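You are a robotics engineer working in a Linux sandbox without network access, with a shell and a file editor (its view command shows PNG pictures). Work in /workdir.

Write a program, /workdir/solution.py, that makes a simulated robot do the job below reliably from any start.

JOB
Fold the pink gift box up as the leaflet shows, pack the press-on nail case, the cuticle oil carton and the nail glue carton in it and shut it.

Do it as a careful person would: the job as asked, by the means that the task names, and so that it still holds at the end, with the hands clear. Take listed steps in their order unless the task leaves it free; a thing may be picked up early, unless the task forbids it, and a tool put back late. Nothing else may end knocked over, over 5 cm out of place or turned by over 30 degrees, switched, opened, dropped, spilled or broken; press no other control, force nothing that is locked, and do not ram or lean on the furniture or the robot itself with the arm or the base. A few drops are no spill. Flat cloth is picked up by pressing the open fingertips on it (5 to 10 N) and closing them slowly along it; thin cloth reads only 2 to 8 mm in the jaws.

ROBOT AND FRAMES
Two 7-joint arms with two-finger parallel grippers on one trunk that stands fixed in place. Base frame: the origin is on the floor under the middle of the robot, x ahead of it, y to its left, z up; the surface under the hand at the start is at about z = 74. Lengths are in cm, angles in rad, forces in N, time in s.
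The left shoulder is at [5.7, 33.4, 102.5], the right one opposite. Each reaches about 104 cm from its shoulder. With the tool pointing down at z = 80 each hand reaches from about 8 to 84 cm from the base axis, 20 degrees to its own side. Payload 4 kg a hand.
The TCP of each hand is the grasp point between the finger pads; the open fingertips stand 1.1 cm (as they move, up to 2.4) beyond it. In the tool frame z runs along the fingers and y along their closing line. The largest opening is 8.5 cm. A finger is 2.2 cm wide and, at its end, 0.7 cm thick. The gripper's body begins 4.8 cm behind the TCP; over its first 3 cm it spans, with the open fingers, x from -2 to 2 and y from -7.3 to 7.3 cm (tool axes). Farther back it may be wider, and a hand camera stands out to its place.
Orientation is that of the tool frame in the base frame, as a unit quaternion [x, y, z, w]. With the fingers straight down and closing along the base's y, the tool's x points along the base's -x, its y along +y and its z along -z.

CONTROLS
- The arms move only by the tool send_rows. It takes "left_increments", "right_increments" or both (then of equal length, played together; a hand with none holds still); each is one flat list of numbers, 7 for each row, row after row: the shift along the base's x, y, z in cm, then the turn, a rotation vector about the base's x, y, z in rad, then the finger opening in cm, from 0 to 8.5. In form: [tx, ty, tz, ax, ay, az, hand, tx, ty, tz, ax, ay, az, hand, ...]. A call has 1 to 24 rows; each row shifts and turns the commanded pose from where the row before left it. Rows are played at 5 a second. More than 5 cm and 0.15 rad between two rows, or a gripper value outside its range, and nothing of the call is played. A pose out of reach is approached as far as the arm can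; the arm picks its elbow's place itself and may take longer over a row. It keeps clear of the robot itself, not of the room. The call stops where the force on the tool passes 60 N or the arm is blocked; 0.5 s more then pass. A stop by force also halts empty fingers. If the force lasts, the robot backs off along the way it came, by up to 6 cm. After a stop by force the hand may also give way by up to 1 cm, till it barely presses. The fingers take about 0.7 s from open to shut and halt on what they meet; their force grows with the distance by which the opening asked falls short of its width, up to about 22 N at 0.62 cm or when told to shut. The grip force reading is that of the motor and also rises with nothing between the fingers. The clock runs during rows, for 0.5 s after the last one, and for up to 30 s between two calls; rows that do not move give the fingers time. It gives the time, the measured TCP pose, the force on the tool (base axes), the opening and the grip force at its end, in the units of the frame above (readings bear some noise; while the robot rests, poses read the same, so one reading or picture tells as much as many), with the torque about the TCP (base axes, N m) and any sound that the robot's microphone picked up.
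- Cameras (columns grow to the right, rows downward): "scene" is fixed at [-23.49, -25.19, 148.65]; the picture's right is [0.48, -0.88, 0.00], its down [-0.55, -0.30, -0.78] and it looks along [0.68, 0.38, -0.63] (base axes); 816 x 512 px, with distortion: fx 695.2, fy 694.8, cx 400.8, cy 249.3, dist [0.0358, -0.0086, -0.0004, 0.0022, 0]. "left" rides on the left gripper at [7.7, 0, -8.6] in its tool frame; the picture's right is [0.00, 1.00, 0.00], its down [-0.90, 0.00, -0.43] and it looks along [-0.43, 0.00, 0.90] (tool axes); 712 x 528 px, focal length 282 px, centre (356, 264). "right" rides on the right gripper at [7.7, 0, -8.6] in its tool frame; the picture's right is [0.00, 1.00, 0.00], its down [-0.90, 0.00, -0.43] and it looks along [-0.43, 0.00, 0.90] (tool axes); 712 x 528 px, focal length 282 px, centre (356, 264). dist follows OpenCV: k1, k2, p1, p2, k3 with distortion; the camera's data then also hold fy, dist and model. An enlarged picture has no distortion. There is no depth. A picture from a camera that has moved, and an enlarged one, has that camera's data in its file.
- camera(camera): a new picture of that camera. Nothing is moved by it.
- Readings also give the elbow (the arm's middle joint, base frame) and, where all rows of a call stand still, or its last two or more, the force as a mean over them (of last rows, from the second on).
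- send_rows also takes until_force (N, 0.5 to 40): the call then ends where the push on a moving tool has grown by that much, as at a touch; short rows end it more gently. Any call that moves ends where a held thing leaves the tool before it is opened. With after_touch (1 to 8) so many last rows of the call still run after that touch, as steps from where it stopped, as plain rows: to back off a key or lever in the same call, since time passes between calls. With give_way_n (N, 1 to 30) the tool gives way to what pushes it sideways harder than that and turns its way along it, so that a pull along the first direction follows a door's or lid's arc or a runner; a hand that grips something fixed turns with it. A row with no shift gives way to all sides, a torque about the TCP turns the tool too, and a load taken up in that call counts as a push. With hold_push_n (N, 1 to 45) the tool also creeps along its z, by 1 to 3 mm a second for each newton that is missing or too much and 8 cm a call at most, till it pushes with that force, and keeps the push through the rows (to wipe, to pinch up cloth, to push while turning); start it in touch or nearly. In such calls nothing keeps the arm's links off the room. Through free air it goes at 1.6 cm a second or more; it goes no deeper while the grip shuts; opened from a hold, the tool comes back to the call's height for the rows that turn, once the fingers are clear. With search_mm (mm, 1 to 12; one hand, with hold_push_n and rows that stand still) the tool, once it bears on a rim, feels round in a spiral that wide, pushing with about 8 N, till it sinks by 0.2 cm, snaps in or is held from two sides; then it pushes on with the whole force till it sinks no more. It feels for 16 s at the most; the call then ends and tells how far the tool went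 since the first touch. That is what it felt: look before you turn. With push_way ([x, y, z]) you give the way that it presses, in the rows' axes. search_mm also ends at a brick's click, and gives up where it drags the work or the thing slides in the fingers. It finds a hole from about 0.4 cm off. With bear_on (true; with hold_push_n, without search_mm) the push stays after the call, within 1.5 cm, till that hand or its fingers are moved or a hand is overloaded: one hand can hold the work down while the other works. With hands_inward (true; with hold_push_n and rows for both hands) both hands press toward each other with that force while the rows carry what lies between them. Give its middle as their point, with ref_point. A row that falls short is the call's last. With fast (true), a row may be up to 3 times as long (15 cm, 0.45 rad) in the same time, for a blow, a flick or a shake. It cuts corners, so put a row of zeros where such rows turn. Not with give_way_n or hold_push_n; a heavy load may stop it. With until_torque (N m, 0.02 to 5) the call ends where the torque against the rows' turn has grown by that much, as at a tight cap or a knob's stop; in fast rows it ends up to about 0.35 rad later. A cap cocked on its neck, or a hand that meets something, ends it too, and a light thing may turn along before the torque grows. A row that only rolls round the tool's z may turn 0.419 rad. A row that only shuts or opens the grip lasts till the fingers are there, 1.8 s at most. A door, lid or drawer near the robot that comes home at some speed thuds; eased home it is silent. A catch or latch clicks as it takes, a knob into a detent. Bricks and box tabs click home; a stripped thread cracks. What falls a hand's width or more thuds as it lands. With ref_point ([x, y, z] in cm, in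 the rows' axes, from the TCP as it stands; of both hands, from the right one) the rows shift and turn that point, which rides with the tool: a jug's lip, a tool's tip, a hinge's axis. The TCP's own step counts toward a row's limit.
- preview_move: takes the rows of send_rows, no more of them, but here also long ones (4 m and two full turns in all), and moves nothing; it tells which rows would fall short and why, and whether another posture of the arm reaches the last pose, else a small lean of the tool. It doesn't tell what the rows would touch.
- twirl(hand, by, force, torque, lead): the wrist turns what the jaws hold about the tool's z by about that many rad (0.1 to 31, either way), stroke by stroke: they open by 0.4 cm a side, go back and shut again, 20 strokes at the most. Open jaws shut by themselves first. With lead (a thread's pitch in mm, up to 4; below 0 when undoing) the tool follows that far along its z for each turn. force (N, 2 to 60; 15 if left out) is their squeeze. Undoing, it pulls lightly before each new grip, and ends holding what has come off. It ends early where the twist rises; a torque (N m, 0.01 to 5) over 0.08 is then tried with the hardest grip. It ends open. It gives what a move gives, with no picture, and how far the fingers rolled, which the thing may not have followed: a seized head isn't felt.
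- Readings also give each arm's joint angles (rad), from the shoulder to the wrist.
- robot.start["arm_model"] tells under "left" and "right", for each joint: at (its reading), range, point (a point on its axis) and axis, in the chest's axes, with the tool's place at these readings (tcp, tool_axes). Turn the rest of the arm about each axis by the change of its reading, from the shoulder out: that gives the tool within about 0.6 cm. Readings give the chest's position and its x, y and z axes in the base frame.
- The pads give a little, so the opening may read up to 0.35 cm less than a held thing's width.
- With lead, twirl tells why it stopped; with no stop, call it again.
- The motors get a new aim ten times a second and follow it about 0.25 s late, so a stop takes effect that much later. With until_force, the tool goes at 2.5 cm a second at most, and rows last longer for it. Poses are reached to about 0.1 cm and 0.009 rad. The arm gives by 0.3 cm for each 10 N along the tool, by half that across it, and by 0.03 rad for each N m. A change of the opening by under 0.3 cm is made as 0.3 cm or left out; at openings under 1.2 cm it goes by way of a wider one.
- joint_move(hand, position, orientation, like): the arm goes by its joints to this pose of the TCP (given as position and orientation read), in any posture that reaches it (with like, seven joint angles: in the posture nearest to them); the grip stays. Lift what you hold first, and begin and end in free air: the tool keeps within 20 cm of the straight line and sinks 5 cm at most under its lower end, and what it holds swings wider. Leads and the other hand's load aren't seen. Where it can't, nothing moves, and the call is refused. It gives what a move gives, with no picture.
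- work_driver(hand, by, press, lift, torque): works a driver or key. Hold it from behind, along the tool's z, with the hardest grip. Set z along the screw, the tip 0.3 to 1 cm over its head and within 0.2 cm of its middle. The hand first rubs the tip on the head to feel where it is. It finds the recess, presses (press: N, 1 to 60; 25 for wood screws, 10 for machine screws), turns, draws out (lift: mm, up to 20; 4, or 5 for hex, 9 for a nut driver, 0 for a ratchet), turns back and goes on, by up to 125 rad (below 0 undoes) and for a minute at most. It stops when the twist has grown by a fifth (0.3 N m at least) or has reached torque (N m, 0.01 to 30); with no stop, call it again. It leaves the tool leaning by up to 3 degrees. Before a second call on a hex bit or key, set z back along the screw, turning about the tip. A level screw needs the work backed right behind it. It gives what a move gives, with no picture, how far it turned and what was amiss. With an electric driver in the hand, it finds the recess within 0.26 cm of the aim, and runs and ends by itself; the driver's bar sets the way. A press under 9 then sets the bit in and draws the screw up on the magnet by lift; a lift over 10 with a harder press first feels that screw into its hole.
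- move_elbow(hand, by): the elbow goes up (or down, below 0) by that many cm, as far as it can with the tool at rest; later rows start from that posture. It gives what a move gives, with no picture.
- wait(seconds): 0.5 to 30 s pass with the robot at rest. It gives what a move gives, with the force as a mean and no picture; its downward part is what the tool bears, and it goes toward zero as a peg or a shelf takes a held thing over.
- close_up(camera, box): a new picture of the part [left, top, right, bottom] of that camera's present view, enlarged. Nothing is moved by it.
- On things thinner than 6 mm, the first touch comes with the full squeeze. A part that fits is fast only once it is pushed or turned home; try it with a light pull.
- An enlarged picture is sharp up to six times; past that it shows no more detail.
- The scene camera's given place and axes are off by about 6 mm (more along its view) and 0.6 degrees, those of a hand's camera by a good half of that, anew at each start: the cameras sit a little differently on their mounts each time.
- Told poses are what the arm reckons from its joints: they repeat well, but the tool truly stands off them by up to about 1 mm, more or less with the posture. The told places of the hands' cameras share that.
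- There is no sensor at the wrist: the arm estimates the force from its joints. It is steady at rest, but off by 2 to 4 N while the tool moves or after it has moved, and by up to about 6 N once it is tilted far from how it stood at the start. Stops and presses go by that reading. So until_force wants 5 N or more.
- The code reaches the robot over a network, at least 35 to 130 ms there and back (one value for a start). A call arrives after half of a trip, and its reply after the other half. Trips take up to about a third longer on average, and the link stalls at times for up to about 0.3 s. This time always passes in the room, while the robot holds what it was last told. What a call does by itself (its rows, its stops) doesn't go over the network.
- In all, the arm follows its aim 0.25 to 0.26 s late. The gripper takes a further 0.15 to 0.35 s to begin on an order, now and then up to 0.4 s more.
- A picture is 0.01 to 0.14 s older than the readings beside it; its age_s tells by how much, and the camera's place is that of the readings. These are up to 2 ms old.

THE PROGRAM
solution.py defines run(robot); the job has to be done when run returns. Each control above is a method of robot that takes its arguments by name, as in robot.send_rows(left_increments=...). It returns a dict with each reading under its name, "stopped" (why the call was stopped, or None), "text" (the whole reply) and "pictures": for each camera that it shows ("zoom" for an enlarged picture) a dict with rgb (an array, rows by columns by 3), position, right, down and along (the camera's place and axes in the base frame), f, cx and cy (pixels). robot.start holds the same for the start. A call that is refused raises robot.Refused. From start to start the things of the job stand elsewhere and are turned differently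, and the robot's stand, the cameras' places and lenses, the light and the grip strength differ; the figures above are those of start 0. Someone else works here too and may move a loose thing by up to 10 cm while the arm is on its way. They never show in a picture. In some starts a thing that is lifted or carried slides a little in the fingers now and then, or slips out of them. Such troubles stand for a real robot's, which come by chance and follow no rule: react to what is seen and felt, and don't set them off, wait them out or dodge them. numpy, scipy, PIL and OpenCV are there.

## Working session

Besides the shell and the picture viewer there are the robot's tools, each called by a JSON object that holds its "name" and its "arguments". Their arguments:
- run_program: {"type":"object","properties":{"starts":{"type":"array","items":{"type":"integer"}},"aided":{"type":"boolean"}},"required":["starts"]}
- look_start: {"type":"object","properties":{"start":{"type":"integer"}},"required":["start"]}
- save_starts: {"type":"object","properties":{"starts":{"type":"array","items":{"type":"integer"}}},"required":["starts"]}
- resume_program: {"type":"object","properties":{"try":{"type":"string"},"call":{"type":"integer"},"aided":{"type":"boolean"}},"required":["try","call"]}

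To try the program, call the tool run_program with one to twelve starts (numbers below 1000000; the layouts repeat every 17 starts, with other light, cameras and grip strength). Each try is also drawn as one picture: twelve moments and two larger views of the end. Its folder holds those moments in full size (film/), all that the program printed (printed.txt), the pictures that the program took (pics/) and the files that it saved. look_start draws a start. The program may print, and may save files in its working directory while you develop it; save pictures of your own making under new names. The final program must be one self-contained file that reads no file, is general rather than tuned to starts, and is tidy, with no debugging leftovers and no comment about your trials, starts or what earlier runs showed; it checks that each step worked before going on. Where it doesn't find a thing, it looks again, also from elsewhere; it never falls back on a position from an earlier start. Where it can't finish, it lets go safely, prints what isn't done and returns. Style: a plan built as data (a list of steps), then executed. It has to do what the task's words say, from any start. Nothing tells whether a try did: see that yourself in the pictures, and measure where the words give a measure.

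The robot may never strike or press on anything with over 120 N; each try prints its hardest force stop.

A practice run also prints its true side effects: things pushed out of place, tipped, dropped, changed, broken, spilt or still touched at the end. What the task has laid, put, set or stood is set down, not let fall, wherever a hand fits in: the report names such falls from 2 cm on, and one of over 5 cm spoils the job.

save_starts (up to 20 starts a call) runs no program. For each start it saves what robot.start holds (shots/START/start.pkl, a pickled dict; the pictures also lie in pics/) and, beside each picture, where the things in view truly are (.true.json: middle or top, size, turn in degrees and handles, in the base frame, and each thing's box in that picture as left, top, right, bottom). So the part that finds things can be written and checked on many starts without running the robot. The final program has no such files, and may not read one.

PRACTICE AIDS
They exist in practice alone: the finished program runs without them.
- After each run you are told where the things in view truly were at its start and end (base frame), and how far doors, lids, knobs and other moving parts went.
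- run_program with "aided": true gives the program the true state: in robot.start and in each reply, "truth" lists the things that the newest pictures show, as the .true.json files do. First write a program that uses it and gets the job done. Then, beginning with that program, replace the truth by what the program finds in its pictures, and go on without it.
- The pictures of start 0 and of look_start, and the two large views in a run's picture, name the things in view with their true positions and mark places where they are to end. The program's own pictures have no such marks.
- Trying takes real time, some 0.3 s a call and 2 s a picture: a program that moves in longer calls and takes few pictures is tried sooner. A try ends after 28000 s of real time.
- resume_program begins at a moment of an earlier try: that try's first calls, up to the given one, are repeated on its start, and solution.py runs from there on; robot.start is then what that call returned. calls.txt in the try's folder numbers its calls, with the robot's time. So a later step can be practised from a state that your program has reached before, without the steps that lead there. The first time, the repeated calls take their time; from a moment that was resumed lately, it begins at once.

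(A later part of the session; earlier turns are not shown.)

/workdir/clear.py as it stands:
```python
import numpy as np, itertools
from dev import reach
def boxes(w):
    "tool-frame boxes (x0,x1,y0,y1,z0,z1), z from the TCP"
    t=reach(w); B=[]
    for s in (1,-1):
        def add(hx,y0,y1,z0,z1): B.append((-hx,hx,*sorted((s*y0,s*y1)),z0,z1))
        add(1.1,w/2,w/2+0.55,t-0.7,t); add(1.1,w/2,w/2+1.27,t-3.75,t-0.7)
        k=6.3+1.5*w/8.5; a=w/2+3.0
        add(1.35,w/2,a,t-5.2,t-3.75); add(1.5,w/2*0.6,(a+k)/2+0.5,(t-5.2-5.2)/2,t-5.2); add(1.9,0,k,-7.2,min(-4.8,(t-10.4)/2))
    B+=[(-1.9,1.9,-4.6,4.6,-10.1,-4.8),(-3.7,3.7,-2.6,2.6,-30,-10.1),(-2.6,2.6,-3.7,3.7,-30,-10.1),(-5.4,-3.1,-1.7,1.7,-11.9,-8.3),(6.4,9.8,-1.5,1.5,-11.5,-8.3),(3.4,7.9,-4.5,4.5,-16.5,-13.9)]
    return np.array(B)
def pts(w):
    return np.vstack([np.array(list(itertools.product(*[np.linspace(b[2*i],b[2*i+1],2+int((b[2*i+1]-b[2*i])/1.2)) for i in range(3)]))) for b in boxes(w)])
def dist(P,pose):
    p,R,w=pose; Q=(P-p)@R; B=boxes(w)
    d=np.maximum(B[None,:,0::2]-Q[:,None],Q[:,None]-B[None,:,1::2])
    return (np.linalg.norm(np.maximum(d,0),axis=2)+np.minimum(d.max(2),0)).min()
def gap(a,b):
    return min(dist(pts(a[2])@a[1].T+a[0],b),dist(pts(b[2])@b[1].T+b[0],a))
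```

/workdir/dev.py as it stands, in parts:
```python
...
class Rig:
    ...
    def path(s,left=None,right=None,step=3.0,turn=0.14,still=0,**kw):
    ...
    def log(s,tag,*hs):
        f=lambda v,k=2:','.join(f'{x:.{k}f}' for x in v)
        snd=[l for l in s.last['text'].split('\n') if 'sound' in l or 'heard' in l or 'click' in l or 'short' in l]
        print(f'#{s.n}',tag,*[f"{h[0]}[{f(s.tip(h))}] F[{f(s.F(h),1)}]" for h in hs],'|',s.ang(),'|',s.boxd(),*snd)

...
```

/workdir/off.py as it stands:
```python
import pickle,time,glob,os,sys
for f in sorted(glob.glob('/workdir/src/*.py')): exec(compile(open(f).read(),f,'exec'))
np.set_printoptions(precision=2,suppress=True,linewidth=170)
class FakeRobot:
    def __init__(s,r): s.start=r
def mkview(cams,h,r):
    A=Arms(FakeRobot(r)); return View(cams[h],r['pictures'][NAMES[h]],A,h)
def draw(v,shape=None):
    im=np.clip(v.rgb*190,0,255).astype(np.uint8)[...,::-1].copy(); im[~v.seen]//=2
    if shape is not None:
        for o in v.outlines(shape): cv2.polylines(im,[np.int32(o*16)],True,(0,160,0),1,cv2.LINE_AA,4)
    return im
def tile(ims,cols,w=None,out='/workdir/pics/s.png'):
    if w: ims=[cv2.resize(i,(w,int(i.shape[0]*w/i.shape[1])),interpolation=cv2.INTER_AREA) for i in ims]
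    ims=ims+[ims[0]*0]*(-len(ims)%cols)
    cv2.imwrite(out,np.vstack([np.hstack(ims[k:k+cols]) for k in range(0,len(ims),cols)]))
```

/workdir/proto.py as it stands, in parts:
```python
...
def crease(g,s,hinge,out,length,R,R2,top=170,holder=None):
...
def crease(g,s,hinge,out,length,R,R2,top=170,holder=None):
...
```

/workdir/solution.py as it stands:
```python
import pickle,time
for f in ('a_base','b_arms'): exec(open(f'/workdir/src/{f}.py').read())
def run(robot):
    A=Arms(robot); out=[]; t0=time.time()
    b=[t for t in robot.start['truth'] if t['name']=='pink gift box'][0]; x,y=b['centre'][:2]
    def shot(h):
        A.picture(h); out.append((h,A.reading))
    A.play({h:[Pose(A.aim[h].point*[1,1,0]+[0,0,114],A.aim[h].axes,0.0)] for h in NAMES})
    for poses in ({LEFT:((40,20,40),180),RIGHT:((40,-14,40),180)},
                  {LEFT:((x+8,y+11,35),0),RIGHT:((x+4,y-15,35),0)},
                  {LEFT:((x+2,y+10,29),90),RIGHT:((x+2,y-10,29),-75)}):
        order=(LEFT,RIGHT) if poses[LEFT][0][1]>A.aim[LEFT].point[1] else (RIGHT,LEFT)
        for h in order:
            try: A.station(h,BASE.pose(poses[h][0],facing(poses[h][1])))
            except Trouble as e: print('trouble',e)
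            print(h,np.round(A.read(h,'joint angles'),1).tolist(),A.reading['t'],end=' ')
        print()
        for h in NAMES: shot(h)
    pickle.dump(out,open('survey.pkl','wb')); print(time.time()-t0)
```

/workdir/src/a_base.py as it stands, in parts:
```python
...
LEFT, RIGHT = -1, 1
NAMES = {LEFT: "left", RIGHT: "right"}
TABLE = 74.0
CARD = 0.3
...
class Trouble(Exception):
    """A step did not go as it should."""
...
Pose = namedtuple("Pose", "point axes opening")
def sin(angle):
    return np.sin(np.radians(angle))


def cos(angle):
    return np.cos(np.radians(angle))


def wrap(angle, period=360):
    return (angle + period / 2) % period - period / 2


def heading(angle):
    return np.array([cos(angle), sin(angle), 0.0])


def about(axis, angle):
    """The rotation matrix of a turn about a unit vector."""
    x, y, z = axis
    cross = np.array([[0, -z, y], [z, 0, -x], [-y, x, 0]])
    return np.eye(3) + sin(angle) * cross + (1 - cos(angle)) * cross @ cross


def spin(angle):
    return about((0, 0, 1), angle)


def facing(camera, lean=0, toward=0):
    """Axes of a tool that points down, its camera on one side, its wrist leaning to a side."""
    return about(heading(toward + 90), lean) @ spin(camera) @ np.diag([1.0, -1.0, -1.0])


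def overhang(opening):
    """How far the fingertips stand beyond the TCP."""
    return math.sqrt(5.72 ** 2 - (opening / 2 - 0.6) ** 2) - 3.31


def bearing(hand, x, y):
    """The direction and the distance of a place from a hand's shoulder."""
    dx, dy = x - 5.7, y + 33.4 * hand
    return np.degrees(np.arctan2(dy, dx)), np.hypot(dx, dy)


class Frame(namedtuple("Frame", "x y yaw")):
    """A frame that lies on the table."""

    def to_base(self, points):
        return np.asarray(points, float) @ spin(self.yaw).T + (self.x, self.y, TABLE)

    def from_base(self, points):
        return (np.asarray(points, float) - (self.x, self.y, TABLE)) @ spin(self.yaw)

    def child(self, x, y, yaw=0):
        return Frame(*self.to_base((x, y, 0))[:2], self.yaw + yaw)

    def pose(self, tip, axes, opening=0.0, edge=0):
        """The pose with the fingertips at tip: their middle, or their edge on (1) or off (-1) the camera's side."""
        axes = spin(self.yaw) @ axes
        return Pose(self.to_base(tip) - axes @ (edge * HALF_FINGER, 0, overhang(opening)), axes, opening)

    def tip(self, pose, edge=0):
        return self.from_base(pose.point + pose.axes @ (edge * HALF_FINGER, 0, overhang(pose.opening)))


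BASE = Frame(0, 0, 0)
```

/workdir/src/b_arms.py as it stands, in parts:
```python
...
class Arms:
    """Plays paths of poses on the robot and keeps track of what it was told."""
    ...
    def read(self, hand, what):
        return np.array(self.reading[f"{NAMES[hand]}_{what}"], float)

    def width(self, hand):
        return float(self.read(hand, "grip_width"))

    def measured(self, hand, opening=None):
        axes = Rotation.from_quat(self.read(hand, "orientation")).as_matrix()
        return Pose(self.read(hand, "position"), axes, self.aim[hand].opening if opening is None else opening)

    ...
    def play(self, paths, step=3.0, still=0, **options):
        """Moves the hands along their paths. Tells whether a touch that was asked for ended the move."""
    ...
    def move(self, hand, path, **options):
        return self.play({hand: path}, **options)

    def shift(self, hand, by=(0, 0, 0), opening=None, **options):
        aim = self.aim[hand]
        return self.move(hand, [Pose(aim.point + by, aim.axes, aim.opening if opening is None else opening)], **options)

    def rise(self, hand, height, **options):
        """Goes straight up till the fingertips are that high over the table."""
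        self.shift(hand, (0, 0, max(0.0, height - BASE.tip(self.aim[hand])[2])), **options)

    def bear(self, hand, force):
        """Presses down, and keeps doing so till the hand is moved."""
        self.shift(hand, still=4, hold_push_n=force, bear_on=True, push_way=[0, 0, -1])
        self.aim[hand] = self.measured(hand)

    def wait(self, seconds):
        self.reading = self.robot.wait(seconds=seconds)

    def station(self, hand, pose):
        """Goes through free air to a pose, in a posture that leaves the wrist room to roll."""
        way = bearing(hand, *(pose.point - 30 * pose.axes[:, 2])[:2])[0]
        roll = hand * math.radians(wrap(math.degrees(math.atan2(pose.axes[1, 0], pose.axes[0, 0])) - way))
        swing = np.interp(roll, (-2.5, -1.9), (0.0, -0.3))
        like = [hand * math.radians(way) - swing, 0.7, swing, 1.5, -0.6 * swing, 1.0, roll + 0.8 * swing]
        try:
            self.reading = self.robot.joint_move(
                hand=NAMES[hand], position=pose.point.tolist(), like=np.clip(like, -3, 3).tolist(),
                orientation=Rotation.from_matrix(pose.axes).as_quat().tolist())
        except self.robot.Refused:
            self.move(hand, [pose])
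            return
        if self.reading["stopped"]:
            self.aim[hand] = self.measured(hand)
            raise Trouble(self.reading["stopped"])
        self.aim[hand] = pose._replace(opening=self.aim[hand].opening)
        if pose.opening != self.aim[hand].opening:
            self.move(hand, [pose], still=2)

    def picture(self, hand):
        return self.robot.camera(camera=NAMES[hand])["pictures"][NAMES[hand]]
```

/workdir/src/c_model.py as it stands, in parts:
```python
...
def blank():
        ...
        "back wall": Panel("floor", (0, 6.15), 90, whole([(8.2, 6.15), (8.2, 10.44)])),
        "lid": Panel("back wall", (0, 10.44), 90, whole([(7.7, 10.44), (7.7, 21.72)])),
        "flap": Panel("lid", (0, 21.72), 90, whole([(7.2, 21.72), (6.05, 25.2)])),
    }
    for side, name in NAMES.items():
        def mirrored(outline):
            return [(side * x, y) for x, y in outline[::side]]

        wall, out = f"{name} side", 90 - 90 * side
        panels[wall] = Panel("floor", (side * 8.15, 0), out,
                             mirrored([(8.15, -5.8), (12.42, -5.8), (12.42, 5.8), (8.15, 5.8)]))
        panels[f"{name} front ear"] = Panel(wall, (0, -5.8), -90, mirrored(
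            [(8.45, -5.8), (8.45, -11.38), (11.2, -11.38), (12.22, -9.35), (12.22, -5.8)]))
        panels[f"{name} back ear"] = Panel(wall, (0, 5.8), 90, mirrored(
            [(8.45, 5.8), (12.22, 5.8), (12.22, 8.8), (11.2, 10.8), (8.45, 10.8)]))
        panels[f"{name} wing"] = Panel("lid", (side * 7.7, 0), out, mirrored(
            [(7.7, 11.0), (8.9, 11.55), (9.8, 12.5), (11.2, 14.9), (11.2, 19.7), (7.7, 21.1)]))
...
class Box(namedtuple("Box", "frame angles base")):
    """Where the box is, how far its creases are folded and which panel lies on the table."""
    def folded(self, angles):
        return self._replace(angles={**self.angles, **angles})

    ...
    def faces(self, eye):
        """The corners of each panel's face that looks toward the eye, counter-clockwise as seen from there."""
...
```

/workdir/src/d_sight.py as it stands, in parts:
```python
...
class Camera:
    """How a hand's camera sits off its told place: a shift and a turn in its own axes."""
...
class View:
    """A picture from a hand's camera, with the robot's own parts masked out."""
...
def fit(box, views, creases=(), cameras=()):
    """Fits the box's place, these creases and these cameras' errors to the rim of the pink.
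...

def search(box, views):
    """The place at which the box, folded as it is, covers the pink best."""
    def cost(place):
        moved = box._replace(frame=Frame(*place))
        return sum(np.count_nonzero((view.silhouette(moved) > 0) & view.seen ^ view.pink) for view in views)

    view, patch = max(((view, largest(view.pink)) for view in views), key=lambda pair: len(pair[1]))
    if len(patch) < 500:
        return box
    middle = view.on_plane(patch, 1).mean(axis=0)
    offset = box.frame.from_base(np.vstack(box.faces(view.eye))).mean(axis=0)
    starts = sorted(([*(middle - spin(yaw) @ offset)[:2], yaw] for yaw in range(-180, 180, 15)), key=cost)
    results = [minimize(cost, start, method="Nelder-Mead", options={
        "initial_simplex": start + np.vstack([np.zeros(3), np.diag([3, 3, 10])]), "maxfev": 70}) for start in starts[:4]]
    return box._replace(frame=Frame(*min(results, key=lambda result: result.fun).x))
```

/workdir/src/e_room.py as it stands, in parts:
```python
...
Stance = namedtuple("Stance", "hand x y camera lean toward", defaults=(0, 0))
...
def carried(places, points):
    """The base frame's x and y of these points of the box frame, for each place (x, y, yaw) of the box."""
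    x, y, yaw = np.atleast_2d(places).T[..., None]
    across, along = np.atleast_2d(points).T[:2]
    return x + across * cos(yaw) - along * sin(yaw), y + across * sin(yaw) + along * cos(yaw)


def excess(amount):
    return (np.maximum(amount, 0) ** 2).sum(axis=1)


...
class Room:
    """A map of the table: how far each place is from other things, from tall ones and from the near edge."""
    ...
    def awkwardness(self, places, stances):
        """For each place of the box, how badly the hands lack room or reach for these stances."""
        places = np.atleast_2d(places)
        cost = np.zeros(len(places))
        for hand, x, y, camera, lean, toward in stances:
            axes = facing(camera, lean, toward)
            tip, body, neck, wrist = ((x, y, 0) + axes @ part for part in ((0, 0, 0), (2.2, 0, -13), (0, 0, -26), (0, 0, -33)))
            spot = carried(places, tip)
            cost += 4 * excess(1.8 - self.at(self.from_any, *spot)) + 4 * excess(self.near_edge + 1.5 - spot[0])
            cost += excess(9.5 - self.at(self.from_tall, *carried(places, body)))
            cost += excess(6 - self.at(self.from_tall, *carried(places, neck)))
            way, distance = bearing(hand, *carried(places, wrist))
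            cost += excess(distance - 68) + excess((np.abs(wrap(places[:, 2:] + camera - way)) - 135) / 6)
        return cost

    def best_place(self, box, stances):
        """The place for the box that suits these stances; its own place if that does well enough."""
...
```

```bash
cd /workdir; python - <<'E'
import re
s=open('src/b_arms.py').read()
s=s.replace('''    def measured(self, hand, opening=None):''','''    def force(self, hand):
        return self.read(hand, "wrist_force")

    def measured(self, hand, opening=None):''')
s=s.replace('''    def bear(self, hand, force):''','''    def feel(self, hand, pose, step=0.25):
        """Creeps toward a pose and tells whether something was met on the way."""
        return self.move(hand, [pose], step=step, until_force=6)

    def swing(self, hand, pose):
        """Goes through free air to a pose, the camera passing round by the front."""
        start = self.aim[hand]
        middle = (start.point + pose.point) / 2
        camera = bearing(hand, *middle[:2])[0] + (roll(hand, start) + roll(hand, pose)) / 2
        turns_far = abs(roll(hand, start) - roll(hand, pose)) > 120
        self.move(hand, [Pose(middle, facing(camera), pose.opening)] * turns_far + [pose], step=4.5)

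    def bear(self, hand, force):''')
s=s.replace('''        roll = hand * math.radians(wrap(math.degrees(math.atan2(pose.axes[1, 0], pose.axes[0, 0])) - way))
        swing = np.interp(roll, (-2.5, -1.9), (0.0, -0.3))
        like = [hand * math.radians(way) - swing, 0.7, swing, 1.5, -0.6 * swing, 1.0, roll + 0.8 * swing]
''','''        last = hand * math.radians(roll(hand, pose))
        elbow = np.interp(last, (-2.5, -1.9), (0.0, -0.3))
        like = [hand * math.radians(way) - elbow, 0.7, elbow, 1.5, -0.6 * elbow, 1.0, last + 0.8 * elbow]
''')
s=s.replace('''        way = bearing(hand, *(pose.point - 30 * pose.axes[:, 2])[:2])[0]
''','''        way = bearing(hand, *wrist(pose)[:2])[0]
''')
s=s.replace('''        except self.robot.Refused:
            self.move(hand, [pose])''','''        except self.robot.Refused:
            self.swing(hand, pose)''')
s=s.replace('''        start = self.aim[hand]
        middle = (start.point + pose.point) / 2
        camera = bearing(hand, *middle[:2])[0] +''','''        start = self.aim[hand]
        middle = (start.point + pose.point) / 2
        camera = bearing(hand, *middle[:2])[0] +''')
open('src/b_arms.py','w').write(s)
s=open('src/a_base.py').read()
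s=s.replace('''class Frame(namedtuple''','''def wrist(pose):
    return pose.point - 30 * pose.axes[:, 2]


def roll(hand, pose):
    """How far the camera is turned from the direction in which the arm reaches out."""
    return wrap(math.degrees(math.atan2(pose.axes[1, 0], pose.axes[0, 0])) - bearing(hand, *wrist(pose)[:2])[0])


def outward(side):
    return 90 - 90 * side


class Frame(namedtuple''',1)
s=s.replace('''def overhang(''','''def pitched(axes, angle):
    """These axes with the wrist leant toward the box's front."""
    return about((1, 0, 0), angle) @ axes


def overhang(''',1)
open('src/a_base.py','w').write(s)
s=open('src/c_model.py').read()
s=s.replace('''f"{name} side", 90 - 90 * side''','''f"{name} side", outward(side)''')
open('src/c_model.py','w').write(s)
s=open('src/e_room.py').read()
s=s.replace('''            tip, body, neck, wrist = (''','''            tip, body, neck, joint = (''').replace('carried(places, wrist)','carried(places, joint)')
s=s.replace('''cost += excess(distance - 68) + excess((np.abs(wrap(places[:, 2:] + camera - way)) - 135) / 6)''','''cost += excess(distance - 68) + excess(28 - distance)
            cost += excess((np.abs(wrap(places[:, 2:] + camera - way)) - 135) / 6)''')
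open('src/e_room.py','w').write(s)
E
cat > src/f_stances.py <<'E'
def holding(hand, y=0.0):
    return Stance(hand, 0.5 * hand, y, outward(hand), 25, outward(hand))


def side_stances(hand):
    """A hand at the edge of the side wall next to it, and the other one holding the floor down."""
    return [Stance(hand, 14.4 * hand, 0, outward(-hand)), Stance(-hand, -2.5 * hand, 0, 90, 15, outward(-hand))]


TRAY_STANCES = [
    *side_stances(LEFT), *side_stances(RIGHT), holding(LEFT), holding(RIGHT),
    *(Stance(hand, 11.5 * hand, y, outward(-hand), 12, outward(hand)) for hand in NAMES for y in (-9.5, 9.5)),
    Stance(RIGHT, 0.5, -17.2, 90), Stance(RIGHT, 4.5, -13, 180, 25, -45), Stance(LEFT, -4.3, -5, 180, 12, 180),
]
LID_STANCES = [
    *(Stance(hand, 13.2 * hand, 17.3, outward(-hand)) for hand in NAMES), holding(LEFT, 17.3), holding(RIGHT, 17.3),
    Stance(LEFT, 0, -8.4, 90), Stance(LEFT, 0, 27.2, 90), Stance(RIGHT, 10.5, 0, 90), Stance(RIGHT, -4, 0, 90),
]


E
cat > src/g_job.py <<'E'
# ---------------------------------------------------------------- keeping track of the work

class Job:
    """The robot and what it knows of the box and the room."""

    def __init__(self, robot):
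        self.arms = Arms(robot)
        self.cameras = {hand: Camera() for hand in NAMES}
        self.box = Box(Frame(45, 15, -90), {}, "floor")
        self.room = None

    def view(self, hand):
        return View(self.cameras[hand], self.arms.picture(hand), self.arms, hand)

    def place_hands(self, poses):
        """Stations both hands, first the one that makes way for the other."""
        leftward = poses[LEFT].point[1] > self.arms.aim[LEFT].point[1]
        for hand in (LEFT, RIGHT) if leftward else (RIGHT, LEFT):
            self.arms.station(hand, poses[hand])

    def lookout(self, hand):
        """The pose from which a hand's camera sees the whole box."""
        corners = np.vstack(self.box.faces(self.box.frame.to_base((0, 0, 100))))
        x, y, _ = (corners.min(axis=0) + corners.max(axis=0)) / 2
        return Frame(min(x, 56), y, -90).pose((13.5 * hand, 0, 22), facing(outward(-hand), 15, outward(hand)))

    def retire(self, hand):
        """Takes a hand up and out to its lookout."""
        arms, lookout = self.arms, self.lookout(hand)
        arms.rise(hand, 10)
        arms.move(hand, [arms.aim[hand]._replace(point=lookout.point, opening=0.0)], step=4.5)
        arms.station(hand, lookout)

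    def come(self, hand, pose):
        """Brings a hand from its lookout to a pose over the work."""
        self.arms.swing(hand, self.arms.aim[hand]._replace(axes=pose.axes, opening=pose.opening))
        self.arms.move(hand, [pose], step=4.5)

    def survey(self):
        """Finds the box and maps the table round it."""
        self.arms.play({hand: [Pose(np.r_[aim.point[:2], TABLE + 40], aim.axes, 0.0)]
                        for hand, aim in self.arms.aim.items()}, step=4.5)
        self.place_hands({hand: BASE.pose((40, 3 - 17 * hand, 40), facing(180)) for hand in NAMES})
        views = [self.view(hand) for hand in NAMES]
        self.box = search(self.box, views)
        self.place_hands({LEFT: BASE.pose((50, max(18, self.box.frame.y + 6), 34), facing(0)),
                          RIGHT: BASE.pose((46, -4, 34), facing(0))})
        views += [self.view(hand) for hand in NAMES]
        self.box = fit(search(self.box, views), views)[0]
        self.place_hands({hand: self.lookout(hand) for hand in NAMES})
        views += [self.view(hand) for hand in NAMES]
        self.box, quality = fit(fit(self.box, views)[0], views, cameras=list(self.cameras.values()))
        if quality < 0.8:
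            raise Trouble("the box is not to be seen")
        self.room = Room(views[:4], self.box)

    def look(self, creases=()):
        """Measures from the lookouts where the box is and how far these creases are folded."""
        views = [self.view(hand) for hand in NAMES]
        box, quality = fit(self.box, views, creases)
        if quality < 0.6:
            box, quality = fit(search(self.box, views), views, creases)
        if quality < 0.5:
            raise Trouble("the box does not look as it should")
        self.box = box

    def hold(self, frame, stance, height=CARD):
        """Presses a hand on the box, then makes sure that the box lies where it was seen."""
        hand, x, y, *axes = stance
        self.come(hand, frame.pose((x, y, height + 7), facing(*axes)))
        self.arms.move(hand, [frame.pose((x, y, height + 5), facing(*axes))])
        met = self.arms.feel(hand, frame.pose((x, y, height - 1.2), facing(*axes)), step=0.4)
        if not met or frame.tip(self.arms.measured(hand))[2] > height + 1.2:
            raise Trouble("the box is not under the hand")
        self.arms.bear(hand, 25)
        box, quality = fit(self.box, [self.view(-hand)])
        if quality < 0.5 or math.dist(box.frame[:2], self.box.frame[:2]) > 0.8:
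            raise Trouble("the box has moved")
        self.box = box


E
cat > src/h_fold.py <<'E'
# ---------------------------------------------------------------- folding

def upright(frame):
    """The box frame, turned half round if that puts its right on the robot's right."""
    return frame if sin(frame.yaw) < 0 else frame.child(0, 0, 180)


def lift_edge(job, hand, crease, length, edge):
    """Presses the side of the fingertips against a flat panel's edge and wipes it up off the table."""
    arms, axes = job.arms, facing(90 + 90 * edge)

    def at(out, up):
        return crease.pose((out, 0, up), axes, edge=edge)

    job.come(hand, at(length + 0.9, 7))
    for _ in range(4):
        arms.move(hand, [at(length + 0.9, 3), at(length + 0.9, 1)])
        arms.feel(hand, at(length + 0.9, -1))
        table = crease.tip(arms.measured(hand))[2]
        if table > 0.45:
            raise Trouble("something lies by the panel's edge")
        arms.feel(hand, at(length - 1.5, table + 0.02), step=0.2)
        reach, before = crease.tip(arms.measured(hand), edge)[0], arms.force(hand)
        arc = [at(reach * cos(angle) - np.interp(angle, (0, 20, 50), (0.9, 1.1, 0.7)),
                  table + reach * sin(angle) * (1 - 0.003 * angle)) for angle in (0, *range(0, 49, 4))]
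        arms.move(hand, [at(reach - 0.45, table)] + arc)
        if (arms.force(hand) - before) @ heading(crease.yaw) > 4:
            return
    raise Trouble("the panel's edge does not lift")


def fold_up(job, hand, panel, crease, length, top, edge=1):
    """Raises a panel and folds it over so far that it springs back to where it belongs."""
    radius = length - 1.0

    def at(angle):
        axes = facing(90 + 90 * edge, np.interp(angle, (95, 140), (0, 12)), 0)
        return crease.pose((radius * cos(angle) + 0.15 * sin(angle), 0, 0.15 + radius * sin(angle) - 0.15 * cos(angle)),
                           axes, edge=edge)

    def outside(up):
        return crease.pose((length + 0.9, 0, up), facing(90 + 90 * edge), edge=edge)

    if job.box.angles.get(panel, 0) < 30:
        lift_edge(job, hand, crease, length, edge)
    else:
        job.come(hand, outside(7))
        job.arms.move(hand, [outside(1), at(25), at(55)])
    job.arms.move(hand, [at(90)], step=0.4)
    job.arms.move(hand, [at(angle) for angle in np.linspace(95, top, 2 + int((top - 95) / 12))], still=2)
    job.arms.wait(3)
    job.arms.move(hand, [at(angle) for angle in np.linspace(top, 75, 6)] + [outside(8)])


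def fold_side(job, side):
    hand = side if upright(job.box.frame) is job.box.frame else -side
    job.hold(upright(job.box.frame), side_stances(hand)[1])
    fold_up(job, hand, f"{NAMES[side]} side", job.box.frame.child(8.15 * side, 0, outward(side)), 4.27, 165)
    job.retire(hand)
    job.retire(-hand)


def slide(job, side, stances):
    """Takes the box by a raised side wall and slides it to where the hands have room for these stances."""
    arms, goal = job.arms, job.room.best_place(job.box, stances)
    if math.dist(goal, job.box.frame) < 1:
        return
    route = job.room.route(job.box, goal)

    def grip(frame, camera, up=2.0, opening=0.0):
        return frame.pose((8.2 * side, 0, up + overhang(opening) - overhang(opening)), facing(camera), opening)

    camera = min((90, -90), key=lambda camera: max(abs(roll(LEFT, grip(frame, camera))) for frame in route))
    arms.move(RIGHT, [BASE.pose((42, min(frame.y for frame in route) - 36, 22), arms.aim[RIGHT].axes)], step=4.5)
    job.come(LEFT, grip(route[0], camera, 7, 4))
    if arms.feel(LEFT, grip(route[0], camera, 2.3, 4), step=0.5):
        raise Trouble("the side wall is not between the fingers")
    arms.shift(LEFT, opening=0.0, still=4)
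    if arms.width(LEFT) < 0.08:
        raise Trouble("the side wall is not between the fingers")
    arms.move(LEFT, [grip(frame, camera) for frame in route[1:]], step=1.5)
    job.box = job.box._replace(frame=Frame(*route[-1]))
    arms.shift(LEFT, opening=3.0, still=3)
    job.retire(LEFT)
    job.retire(RIGHT)


def fold_ears(job, hand):
    """Swings both ears of a side wall inward, then sets that wall upright again."""
    arms, axes = job.arms, facing(outward(-hand), 12, outward(hand))
    job.hold(job.box.frame, holding(-hand))

    def at(end, angle, gap=0.0, up=1.6):
        along, normal = np.array([-sin(angle), end * cos(angle)]), np.array([cos(angle), end * sin(angle)])
        finger = 1.1 * abs(normal[0]) + 1.27 * abs(normal[1]) - min(0.15 * normal[0], 0.57 * normal[0])
        x, y = (8.25, 5.8 * end) + 3.3 * along + (0.15 + finger + gap) * normal
        return job.box.frame.pose((hand * x, y, up), axes)

    def beside(x, up):
        return job.box.frame.pose((hand * x, 0, up), axes, edge=1)

    job.come(hand, at(-1, -40, 1, 7.6))
    for end in (-1, 1):
        inward = [at(end, angle) for angle in np.linspace(-40, 160, 18)]
        arms.move(hand, [at(end, -40, 1, 7.6), at(end, -40, 1)] + inward, still=2)
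        arms.wait(3)
        arms.move(hand, [at(end, angle) for angle in np.linspace(160, 70, 6)] + [at(end, 65, 1), at(end, 65, 1, 7.6)])
    arms.move(hand, [beside(10.5, 8), beside(10.5, 2.8), beside(7.9, 2.8)], step=1.5)
    arms.wait(2)
    arms.move(hand, [beside(10.5, 2.8)])
    job.retire(hand)
    job.retire(-hand)


def on_inner_wall(raised, bent, along):
    """The y and z of a point on the inner wall's outer face, the front wall raised and the inner wall bent from it."""
    def way(angle):
        return np.array([-cos(angle), sin(angle)])

    return (np.array([-6.15, 0.15]) + 4.31 * way(raised) + 0.69 * way(raised + bent / 2)
            + along * way(raised + bent) + 0.15 * way(raised + bent - 90))


def raise_front_wall(job):
    """Lifts the front strip by its edge, bends it along the wall's top and stands the wall up."""
    job.hold(job.box.frame, holding(LEFT, 1.5))
    lift_edge(job, RIGHT, job.box.frame.child(0, -11.15, -90), 4.07, 1)

    def at(y, z, lean=20):
        return job.box.frame.pose((0, y, z), pitched(facing(90), lean), edge=1)

    job.arms.move(RIGHT, [at(-12.6, 3.25, 0), at(-12, 3.55, 0), at(-11.2, 3.8, 0)], step=0.4)
    job.arms.move(RIGHT, [at(*on_inner_wall(raised, 70, 2.6)) for raised in (15, 30, 45, 60, 75, 87)], step=0.6)
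    job.arms.wait(2)
    job.arms.move(RIGHT, [at(*on_inner_wall(70, 65, 2.6)), at(*on_inner_wall(45, 50, 2.6)), at(-14, 8)])
    job.retire(RIGHT)
    job.retire(LEFT)


def lock_front_wall(job):
    """Rolls the inner wall over the ears, pinches the double wall and presses its tabs into the floor."""
    arms = job.arms
    job.hold(job.box.frame, holding(LEFT, 2.5))
    frame, axes = job.box.frame, facing(180, 20, 0)

    def jaws(y, z, opening, lean=0):
        tip = (4.3, y - opening / 2 * cos(lean), z - opening / 2 * sin(lean))
        return frame.pose(tip, pitched(axes, lean), opening)

    def rolling(raised, bent, opening, lean):
        y, z = on_inner_wall(raised, bent, 3.4)
        return jaws(y - 0.5 * np.clip((200 - raised - bent) / 50, 0, 1), z, opening, lean)

    def tucking(bent, lean):
        y, z = on_inner_wall(90, bent, 3.3)
        return jaws(y, z, (y + 6.3) / cos(lean), lean)

    def helper(y, z, opening):
        return frame.pose((-4.3, y, z), facing(180, 12, 180), opening)

    def presser(z):
        return frame.pose((4.1, -5.75, z), axes)

    job.come(RIGHT, jaws(-14, 9, 6, 15))
    arms.move(RIGHT, [jaws(-14, 5.5, 6, 15)], still=2)
    arms.move(RIGHT, [rolling(*stage) for stage in (
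        (30, 40, 6, 15), (45, 50, 6, 15), (60, 55, 6, 20), (75, 65, 6, 22), (88, 75, 6, 22), (90, 90, 5.5, 22),
        (90, 105, 4.8, 20))], step=0.6)
    for bent, lean in (120, 14), (135, 6), (147, 0), (158, 0):
        arms.move(RIGHT, [tucking(bent, lean)], step=0.6, still=1)
    arms.move(RIGHT, [jaws(-4.7, 1.5, 1.6)], still=2)
    arms.rise(LEFT, 7)
    arms.move(LEFT, [frame.pose((-8, -2, 10), facing(180, 12, 180), 6), helper(-4.7, 7, 6), helper(-4.7, 0.75, 6)])
    arms.move(LEFT, [helper(-4.6, 0.75, 3.8), helper(-5.1, 0.75, 2.4)], still=2)
    arms.play({LEFT: [helper(-5.8, 0.75, 0)], RIGHT: [jaws(-5.8, 1.5, 0)]}, still=5)
    arms.move(RIGHT, [jaws(-4.3, 1.5, 3)], still=2)
    arms.move(RIGHT, [jaws(-4.3, 7, 3)])
    arms.move(RIGHT, [presser(7), presser(6)], still=3)
    arms.feel(RIGHT, presser(3.6))
    arms.shift(LEFT, opening=1.25, still=2)
    arms.shift(RIGHT, (0, 0, -1.4), still=3)
    arms.shift(LEFT, opening=0.0, still=3)
    arms.wait(2)
    arms.shift(LEFT, opening=3.0, still=3)
    job.retire(LEFT)
    job.retire(RIGHT)


E
cat > src/k_plan.py <<'E'
# ---------------------------------------------------------------- the plan

Step = namedtuple("Step", "name action arguments creases", defaults=((), {}))


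def plan(job):
    """The steps of the leaflet, beginning with the side wall that has more room."""
    frame = upright(job.box.frame)
    hand = min(NAMES, key=lambda hand: job.room.awkwardness(frame, side_stances(hand))[0])
    first = hand if frame is job.box.frame else -hand
    return [
        Step(f"raising the {NAMES[first]} side", fold_side, (first,), {f"{NAMES[first]} side": 87}),
        Step("making room for the tray", slide, (first, TRAY_STANCES)),
        Step(f"raising the {NAMES[-first]} side", fold_side, (-first,), {f"{NAMES[-first]} side": 87}),
        *(Step(f"folding in the {name} ears", fold_ears, (hand,),
               {f"{name} side": 87, f"{name} front ear": 84, f"{name} back ear": 84}) for hand, name in NAMES.items()),
        Step("raising the front wall", raise_front_wall, (), {"front wall": 46, "wall top": 27, "inner wall": 6}),
        Step("locking the front wall", lock_front_wall, (), {"front wall": 90, "wall top": 90, "inner wall": 90}),
    ]


def carry_out(job, step):
    step.action(job, *step.arguments)
    job.box = job.box.folded(step.creases)
    job.look(list(step.creases))


def run(robot):
    job = Job(robot)
    job.survey()
    for step in plan(job):
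        carry_out(job, step)
E
cat > debug.py <<'E'


# ======== development only
import pickle, sys, time, traceback
sys.path.insert(0, '/workdir')
from clear import gap as _gap
np.set_printoptions(precision=2, suppress=True, linewidth=170)
_SH={'left side':'Ls','right side':'Rs','left front ear':'Lfe','right front ear':'Rfe','left back ear':'Lbe','right back ear':'Rbe','front wall':'fw','wall top':'wt','inner wall':'iw','back wall':'bw','lid':'lid','flap':'flap','left wing':'Lw','right wing':'Rw'}
_TN={'flap':'lid flap','left wing':'left lid wing','right wing':'right lid wing'}
class Spy:
    def __init__(s, r):
        s.r=r; s.start=r.start; s.Refused=r.Refused; s.n=0; s.T={}; s.log=[]; s.views=[]; s.gap=(9,0); s.prev={}; s.fmax=(0,0); s.last=r.start; s.states={}; s.step=''
        s.note(r.start)
    def note(s,r):
        s.T.update({t['name']:t for t in r.get('truth',[])})
    def __getattr__(s,name):
        f=getattr(s.r,name)
        def call(**k):
            try: r=f(**k)
            except s.Refused as e:
                s.log.append(f'{s.n} REFUSED {name} {e}'); print('  refused',name,str(e)[:150]); raise
            s.n+=1; s.note(r)
            if 'left_position' in r:
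                s.last=r; P={h:(np.array(r[h+'_position']),Rotation.from_quat(r[h+'_orientation']).as_matrix(),max(0,r[h+'_grip_width'])) for h in ('left','right')}
                g=_gap(P['left'],P['right']) if np.linalg.norm(P['left'][0]-P['right'][0])<25 else 9
                s.gap=min(s.gap,(round(g,1),s.n))
                F=JOB.box.frame if JOB else BASE; txt=''
                for h in P:
                    if h+'_increments' in k or k.get('hand')==h or name=='wait':
                        fo=spin(-F.yaw)@r[h+'_wrist_force']; s.fmax=max(s.fmax,(round(np.linalg.norm(fo)),s.n))
                        txt+=f" {h[0]}{F.tip(Pose(*P[h]))} F{np.round(fo,0)} w{r[h+'_grip_width']}/{r[h+'_grip_force']} q{np.round(r[h+'_joint angles'],1).tolist()}"
                extra=[l for l in r['text'].split('\n') if 'heard' in l or 'short' in l or 'reach' in l]
                st=sys._getframe(1); names=[]
                while st: names.append(st.f_code.co_name); st=st.f_back
                s.log.append(f"{s.n} {'<'.join(n for n in names[:5] if n not in ('play','move','carry_out','<lambda>'))} {txt} gap{g:.1f} {r['stopped'] or ''} {extra or ''}")
                if extra and 'heard' in extra[0]: s.heard=getattr(s,'heard','')+f' {s.n}:'+extra[0][7:]
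            return r
        return call
JOB=None
_view=Job.view
def view(job,hand):
    v=_view(job,hand); s=job.arms.robot
    s.views.append(dict(n=s.n,step=s.step,hand=hand,reading={k:x for k,x in job.arms.reading.items() if k not in('pictures','truth')},aim={h:tuple(a) for h,a in job.arms.aim.items()},truth=dict(s.T),box=(tuple(job.box.frame),dict(job.box.angles),job.box.base),err=job.cameras[hand].error.copy(),by=sys._getframe(1).f_code.co_name))
    return v
Job.view=view
def report(job,tag):
    s=job.arms.robot; out=''
    for k,v in _SH.items():
        t=s.T.get('pink gift box '+_TN.get(k,k)); e=job.box.angles.get(k,0)
        now=(round(t['now']) if t else None,round(e))
        p=s.prev.get(k,(0 if t else None,0))
        if abs(now[1]-p[1])>1 or t and abs(now[0]-(p[0] or 0))>1: s.prev[k]=now; out+=f' {v}={now[0]}/{now[1]}' if t else f' {v}~{now[1]}'
    b=s.T.get('pink gift box'); F=job.box.frame
    if b:
        c=np.array(b['centre']) if job.box.base=='floor' else None
        out+=f" err{F.from_base(c)[:2] if c is not None else ''}{wrap(b['yaw']-F.yaw):.0f}"
    print(f"#{s.n} {tag[:22]}:{out} @{F.x:.0f},{F.y:.0f},{F.yaw:.0f} g{s.gap} F{s.fmax}{getattr(s,'heard','')}".replace('np.float64',''))
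    s.gap=(9,0); s.fmax=(0,0); s.heard=''
    s.states[s.n]=dict(box=(tuple(job.box.frame),dict(job.box.angles),job.box.base),err={h:c.error for h,c in job.cameras.items()},room=job.room and job.room.__dict__,aim={h:tuple(a) for h,a in job.arms.aim.items()},extra={k:v for k,v in job.__dict__.items() if k in ('things',)},next=tag,first=s.__dict__.get('first'))
_carry=carry_out
def carry_out(job,step):
    global JOB
    JOB=job; s=job.arms.robot; s.step=step.name
    if RESUME and SKIP[0]:
        if step.name==RESUME['next']: SKIP[0]=False
        return
    if STOP and step.name.startswith(STOP): raise SystemExit
    s.log.append('== '+step.name)
    try: _carry(job,step)
    finally: report(job,step.name)
_survey=Job.survey
def survey(job):
    global JOB
    JOB=job
    if RESUME and SKIP[0]:
        R=RESUME; job.box=Box(Frame(*R['box'][0]),R['box'][1],R['box'][2]); job.room=Room.__new__(Room); job.room.__dict__=R['room']
        for h in NAMES: job.cameras[h].error=R['err'][h]; job.arms.aim[h]=Pose(*R['aim'][h])
        job.arms.robot.n=FROM[1]; job.arms.robot.first=R['first']
        return
    _survey(job); report(job,'survey')
Job.survey=survey
RESUME=FROM and pickle.load(open(f'/workdir/runs/{FROM[0]}/dbg.pkl','rb'))['states'][FROM[1]]; SKIP=[True]
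_run=run
def run(robot):
    s=Spy(robot); t=time.time()
    try: _run(s)
    except SystemExit: pass
    except Exception: print(''.join(traceback.format_exc().splitlines(True)[-5:]))
    finally:
        open('log.txt','w').write('\n'.join(s.log)); pickle.dump(dict(views=s.views,states=s.states),open('dbg.pkl','wb'))
        print(f"calls {s.n} t {s.last['t']:.0f} real {time.time()-t:.0f}")
E
cat > mk.sh <<'E'
# sh mk.sh [STOP-prefix] [run call]
cd /workdir
{ cat src/*.py; echo; if [ -n "$2" ]; then echo "FROM=('$2',$3)"; else echo "FROM=None"; fi; echo "STOP='$1'"; cat debug.py; } > solution.py
python -c "import solution"
E
sh mk.sh
```

```text
(no output)
```

{"name": "run_program", "arguments": {"starts": [14], "aided": true}}

```text
start 14: the program ran to its end; ended at 41 s after 13 calls; force stops 0; side effects: none; picture: runs/048_start14/film.png
truly, at the start (base frame, cm): pink gift box middle [43.3, 17.3, 74.1], turned -96.0 degrees; press-on nail case middle [44.7, -20.9, 75.6], turned 171.0 degrees; pink gift box inside top [43.4, 17.3, 74.3], turned -96.0 degrees; cuticle oil carton middle [36.8, -19.6, 75.8], turned 81.0 degrees; nail glue carton middle [30.1, -18.6, 75.6], turned 81.0 degrees; pink gift box back wall middle [51.5, 16.4, 74.1], turned to -0.0 degrees (shut 90.0, open 0.0); order board middle [37.6, -19.7, 74.4], turned 81.0 degrees; pink gift box lid middle [59.3, 15.6, 74.1], turned to -0.0 degrees (shut 90.0, open 0.0); pink gift box left back ear middle [52.6, 26.7, 74.1], turned to 0.0 degrees (shut 90.0, open 0.0); pink gift box right back ear middle [50.4, 6.2, 74.1], turned to 0.0 degrees (shut 90.0, open 0.0); pink gift box left lid wing middle [60.5, 24.8, 74.1], turned to 0.0 degrees (shut 90.0, open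 0.0); pink gift box left side middle [44.4, 27.6, 74.1], turned to 0.0 degrees (shut 90.0, open 0.0); pink gift box right lid wing middle [58.6, 6.3, 74.1], turned to 0.0 degrees (shut 90.0, open 0.0); pink gift box right side middle [42.2, 7.0, 74.1], turned to 0.0 degrees (shut 90.0, open 0.0); pink gift box lid flap middle [66.6, 14.8, 74.1], turned to 0.0 degrees (shut 90.0, open 0.0); pink gift box front wall middle [35.0, 18.2, 74.1], turned to -0.0 degrees (shut 90.0, open 0.0)
truly, at the end (base frame, cm): pink gift box middle [43.3, 17.3, 74.1], turned -96.0 degrees; press-on nail case middle [44.7, -20.9, 75.6], turned 171.0 degrees; pink gift box inside top [43.4, 17.3, 74.3], turned -96.0 degrees; nail glue carton middle [30.1, -18.6, 75.6], turned 81.0 degrees; pink gift box right back ear middle [50.4, 6.2, 74.1], turned to 0.0 degrees (shut 90.0, open 0.0); pink gift box left side middle [44.4, 27.6, 74.1], turned to 0.0 degrees (shut 90.0, open 0.0); pink gift box left back ear middle [52.6, 26.7, 74.1], turned to 0.0 degrees (shut 90.0, open 0.0); pink gift box right side middle [42.2, 7.0, 74.1], turned to 0.0 degrees (shut 90.0, open 0.0); pink gift box right lid wing middle [58.6, 6.3, 74.1], turned to 0.0 degrees (shut 90.0, open 0.0); pink gift box left front ear middle [35.9, 28.4, 74.1], turned to -0.0 degrees (shut 90.0, open 0.0); pink gift box left lid wing middle [60.5, 24.8, 74.1], turned to 0.0 degrees (shut 90.0, open 0.0); pink gift box back wall middle [51.5, 16.4, 74.1], turned to -0.0 degrees (shut 90.0, open 0.0); pink gift box right front ear middle [33.7, 8.0, 74.1], turned to -0.0 degrees (shut 90.0, open 0.0); pink gift box lid middle [59.3, 15.6, 74.1], turned to -0.0 degrees (shut 90.0, open 0.0); pink gift box front wall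 middle [35.0, 18.2, 74.1], turned to -0.0 degrees (shut 90.0, open 0.0); pink gift box wall top middle [32.5, 18.4, 74.1], turned to -0.0 degrees (shut 90.0, open 0.0)
truly, parts that move: pink gift box back wall turns from 90 (shut) to 0 (open) degrees: -0 at the start, -0 to -0 on the way, -0 at the end; pink gift box lid turns from 90 (shut) to 0 (open) degrees: -0 at the start, -0 to -0 on the way, -0 at the end; pink gift box left back ear turns from 90 (shut) to 0 (open) degrees: 0 at the start, 0 to 0 on the way, 0 at the end; pink gift box right back ear turns from 90 (shut) to 0 (open) degrees: 0 at the start, 0 to 0 on the way, 0 at the end; pink gift box left lid wing turns from 90 (shut) to 0 (open) degrees: 0 at the start, 0 to 0 on the way, 0 at the end; pink gift box left side turns from 90 (shut) to 0 (open) degrees: 0 at the start, 0 to 0 on the way, 0 at the end; pink gift box right lid wing turns from 90 (shut) to 0 (open) degrees: 0 at the start, 0 to 0 on the way, 0 at the end; pink gift box right side turns from 90 (shut) to 0 (open) degrees: 0 at the start, 0 to 0 on the way, 0 at the end
    _survey(job); report(job,'survey')
    ~~~~~~~^^^^^
  File "solution.py", line 636, in survey
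    raise Trouble("the box is not to be seen")
<run_path>.Trouble: the box is not to be seen

calls 13 t 40 real 28
```

```bash
cd /workdir; cat >> off.py <<'E'
import json
from PIL import Image
class FakeArms(Arms):
    def __init__(s,reading,aim): s.reading=reading; s.aim={h:Pose(*a) for h,a in aim.items()}
def load(run):
    d=glob.glob(f'/workdir/runs/{run}*')[0]; D=pickle.load(open(d+'/dbg.pkl','rb')); D['dir']=d
    files=sorted(f for f in glob.glob(d+'/pics/*.png') if not f.split('/')[-1].startswith('000') and ('left' in f or 'right' in f))
    files.sort(key=lambda f:int(f.split('/')[-1].split('_')[0]))
    for m,f in zip(D['views'][::-1],files[::-1]): m['file']=f
    return D
def getview(m,err=None):
    p=json.load(open(m['file'][:-4]+'.json')); p['rgb']=np.array(Image.open(m['file']).convert('RGB'))
    c=Camera(); c.error=m['err'] if err is None else err
    return View(c,p,FakeArms(m['reading'],m['aim']),m['hand'])
def getbox(m): return Box(Frame(*m['box'][0]),m['box'][1],m['box'][2])
TN={'flap':'lid flap','left wing':'left lid wing','right wing':'right lid wing'}
def truebox(m):
    T=m['truth']; A={k:T['pink gift box '+TN.get(k,k)]['now'] for k in PANELS if 'pink gift box '+TN.get(k,k) in T}; b=T['pink gift box']
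    if b['tilt']<20: return Box(Frame(*b['centre'][:2],b['yaw']),A,'floor')
    c=np.array(T['pink gift box back wall']['pivot'])-spin(b['yaw'])@[0,6.15,0]
    return Box(Frame(*c[:2],b['yaw']),A,'back wall')
E
ls runs/048_start14/pics; cat runs/048_start14/pics/004_left.json | head -c 600; python - <<'E'
from off import *
D=load('048'); V=[getview(m) for m in D['views']]; b=getbox(D['views'][-1]); print(b)
for v in V: bb,q=fit(b,[v]); print(np.array(bb.frame),q)
tile([draw(v,b) for v in V],3,520)
E
```

```text
000_left.json
000_left.png
000_right.json
000_right.png
000_scene.json
000_scene.png
005_left.json
005_left.png
006_right.json
006_right.png
011_left.json
011_left.png
012_right.json
012_right.png
017_left.json
017_left.png
018_right.json
018_right.png
Box(frame=Frame(x=np.float64(52.86276909494354), y=np.float64(16.78005049105356), yaw=np.float64(88.09634813472009)), angles={}, base='floor')
[52.55 16.78 87.77] 0.34710743801652894
[52.58 16.15 84.51] 0.30985915492957744
[52.91 16.86 88.14] 0.3273809523809524
[52.88 16.78 88.67] 0.3567251461988304
[53.   15.76 85.84] 0.2927927927927928
[52.87 16.91 88.56] 0.2765957446808511cat: runs/048_start14/pics/004_left.json: No such file or directory
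```

View /workdir/pics/s.png

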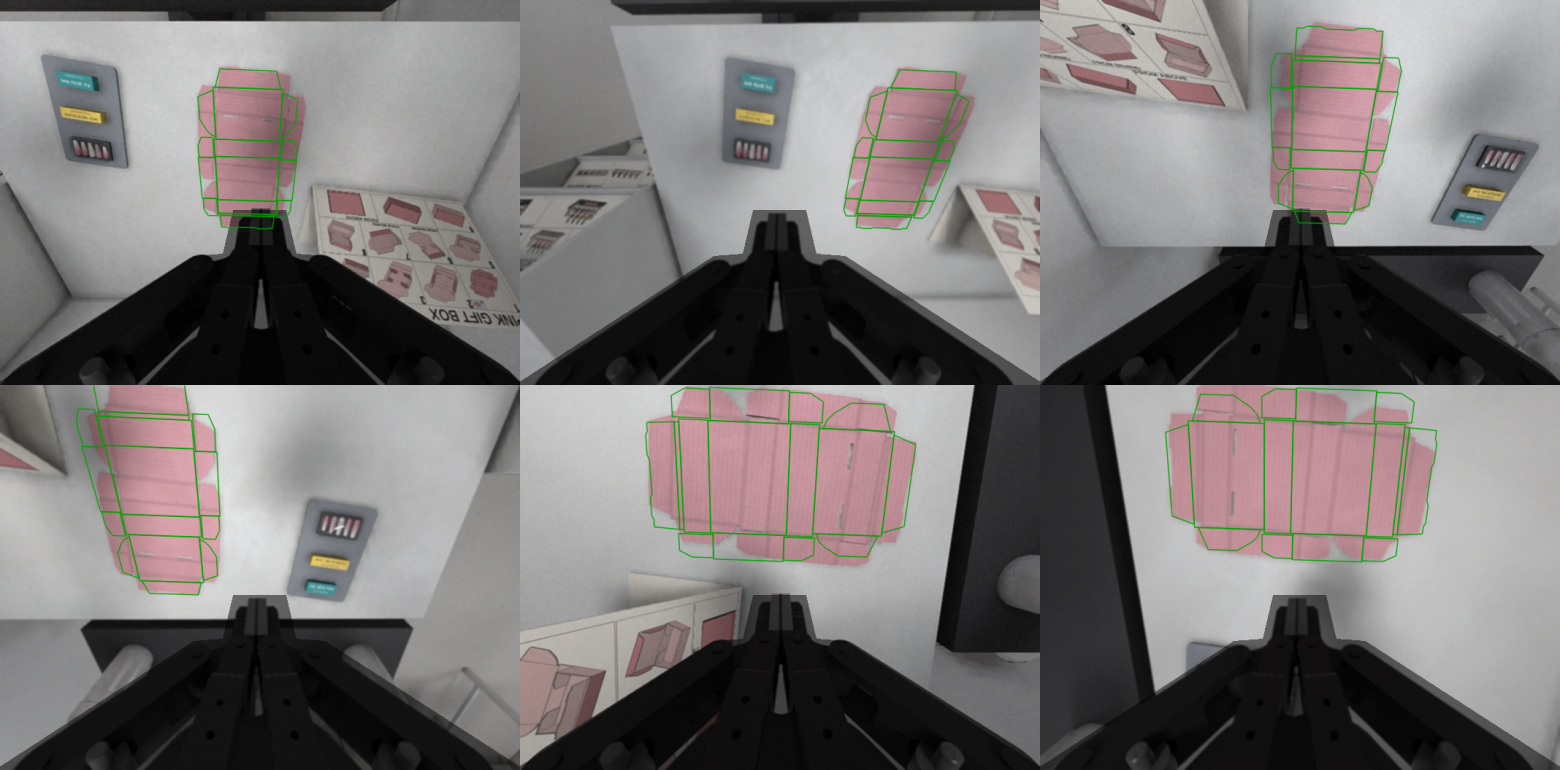

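```bash
cd /workdir; python - <<'E'
s=open('src/d_sight.py').read()
old=s[s.index('    starts = sorted(([*(middle'):]
new='''    starts = np.array([[*(middle - spin(yaw) @ offset)[:2], yaw] for yaw in range(-180, 180, 15)])
    results = [settle(cost, min(sector, key=cost), 50) for sector in np.split(starts, 6)]
    return box._replace(frame=Frame(*settle(cost, min(results, key=cost), 60)))


'''
s=s.replace(old,new)
s=s.replace('''def search(box, views):''','''def settle(cost, place, tries):
    """The place (x, y, yaw) near this one at which the cost is least."""
    simplex = place + np.vstack([np.zeros(3), np.diag([2, 2, 8])])
    return minimize(cost, place, method="Nelder-Mead", options={"initial_simplex": simplex, "maxfev": tries}).x


def search(box, views):''')
open('src/d_sight.py','w').write(s)
s=open('src/g_job.py').read()
s=s.replace('facing(outward(-hand), 15, outward(hand)))','facing(outward(-hand), 20, outward(hand)))')
open('src/g_job.py','w').write(s)
E
python - <<'E'
from off import *
D=load('048'); V=[getview(m) for m in D['views']]; t=time.time()
for vs in (V[:2],V[:4],V[4:]):
    b=search(Box(Frame(45,15,-90),{},'floor'),vs); print(np.array(b.frame),time.time()-t,fit(b,vs)[1])
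E
sh mk.sh
```

```text
[ 42.95  17.34 -96.02] 0.9731049537658691 0.9961685823754789
[ 43.15  17.32 -95.75] 2.8051347732543945 0.8500851788756388
[ 43.2   17.22 -95.93] 4.152265310287476 0.7632135306553911
```

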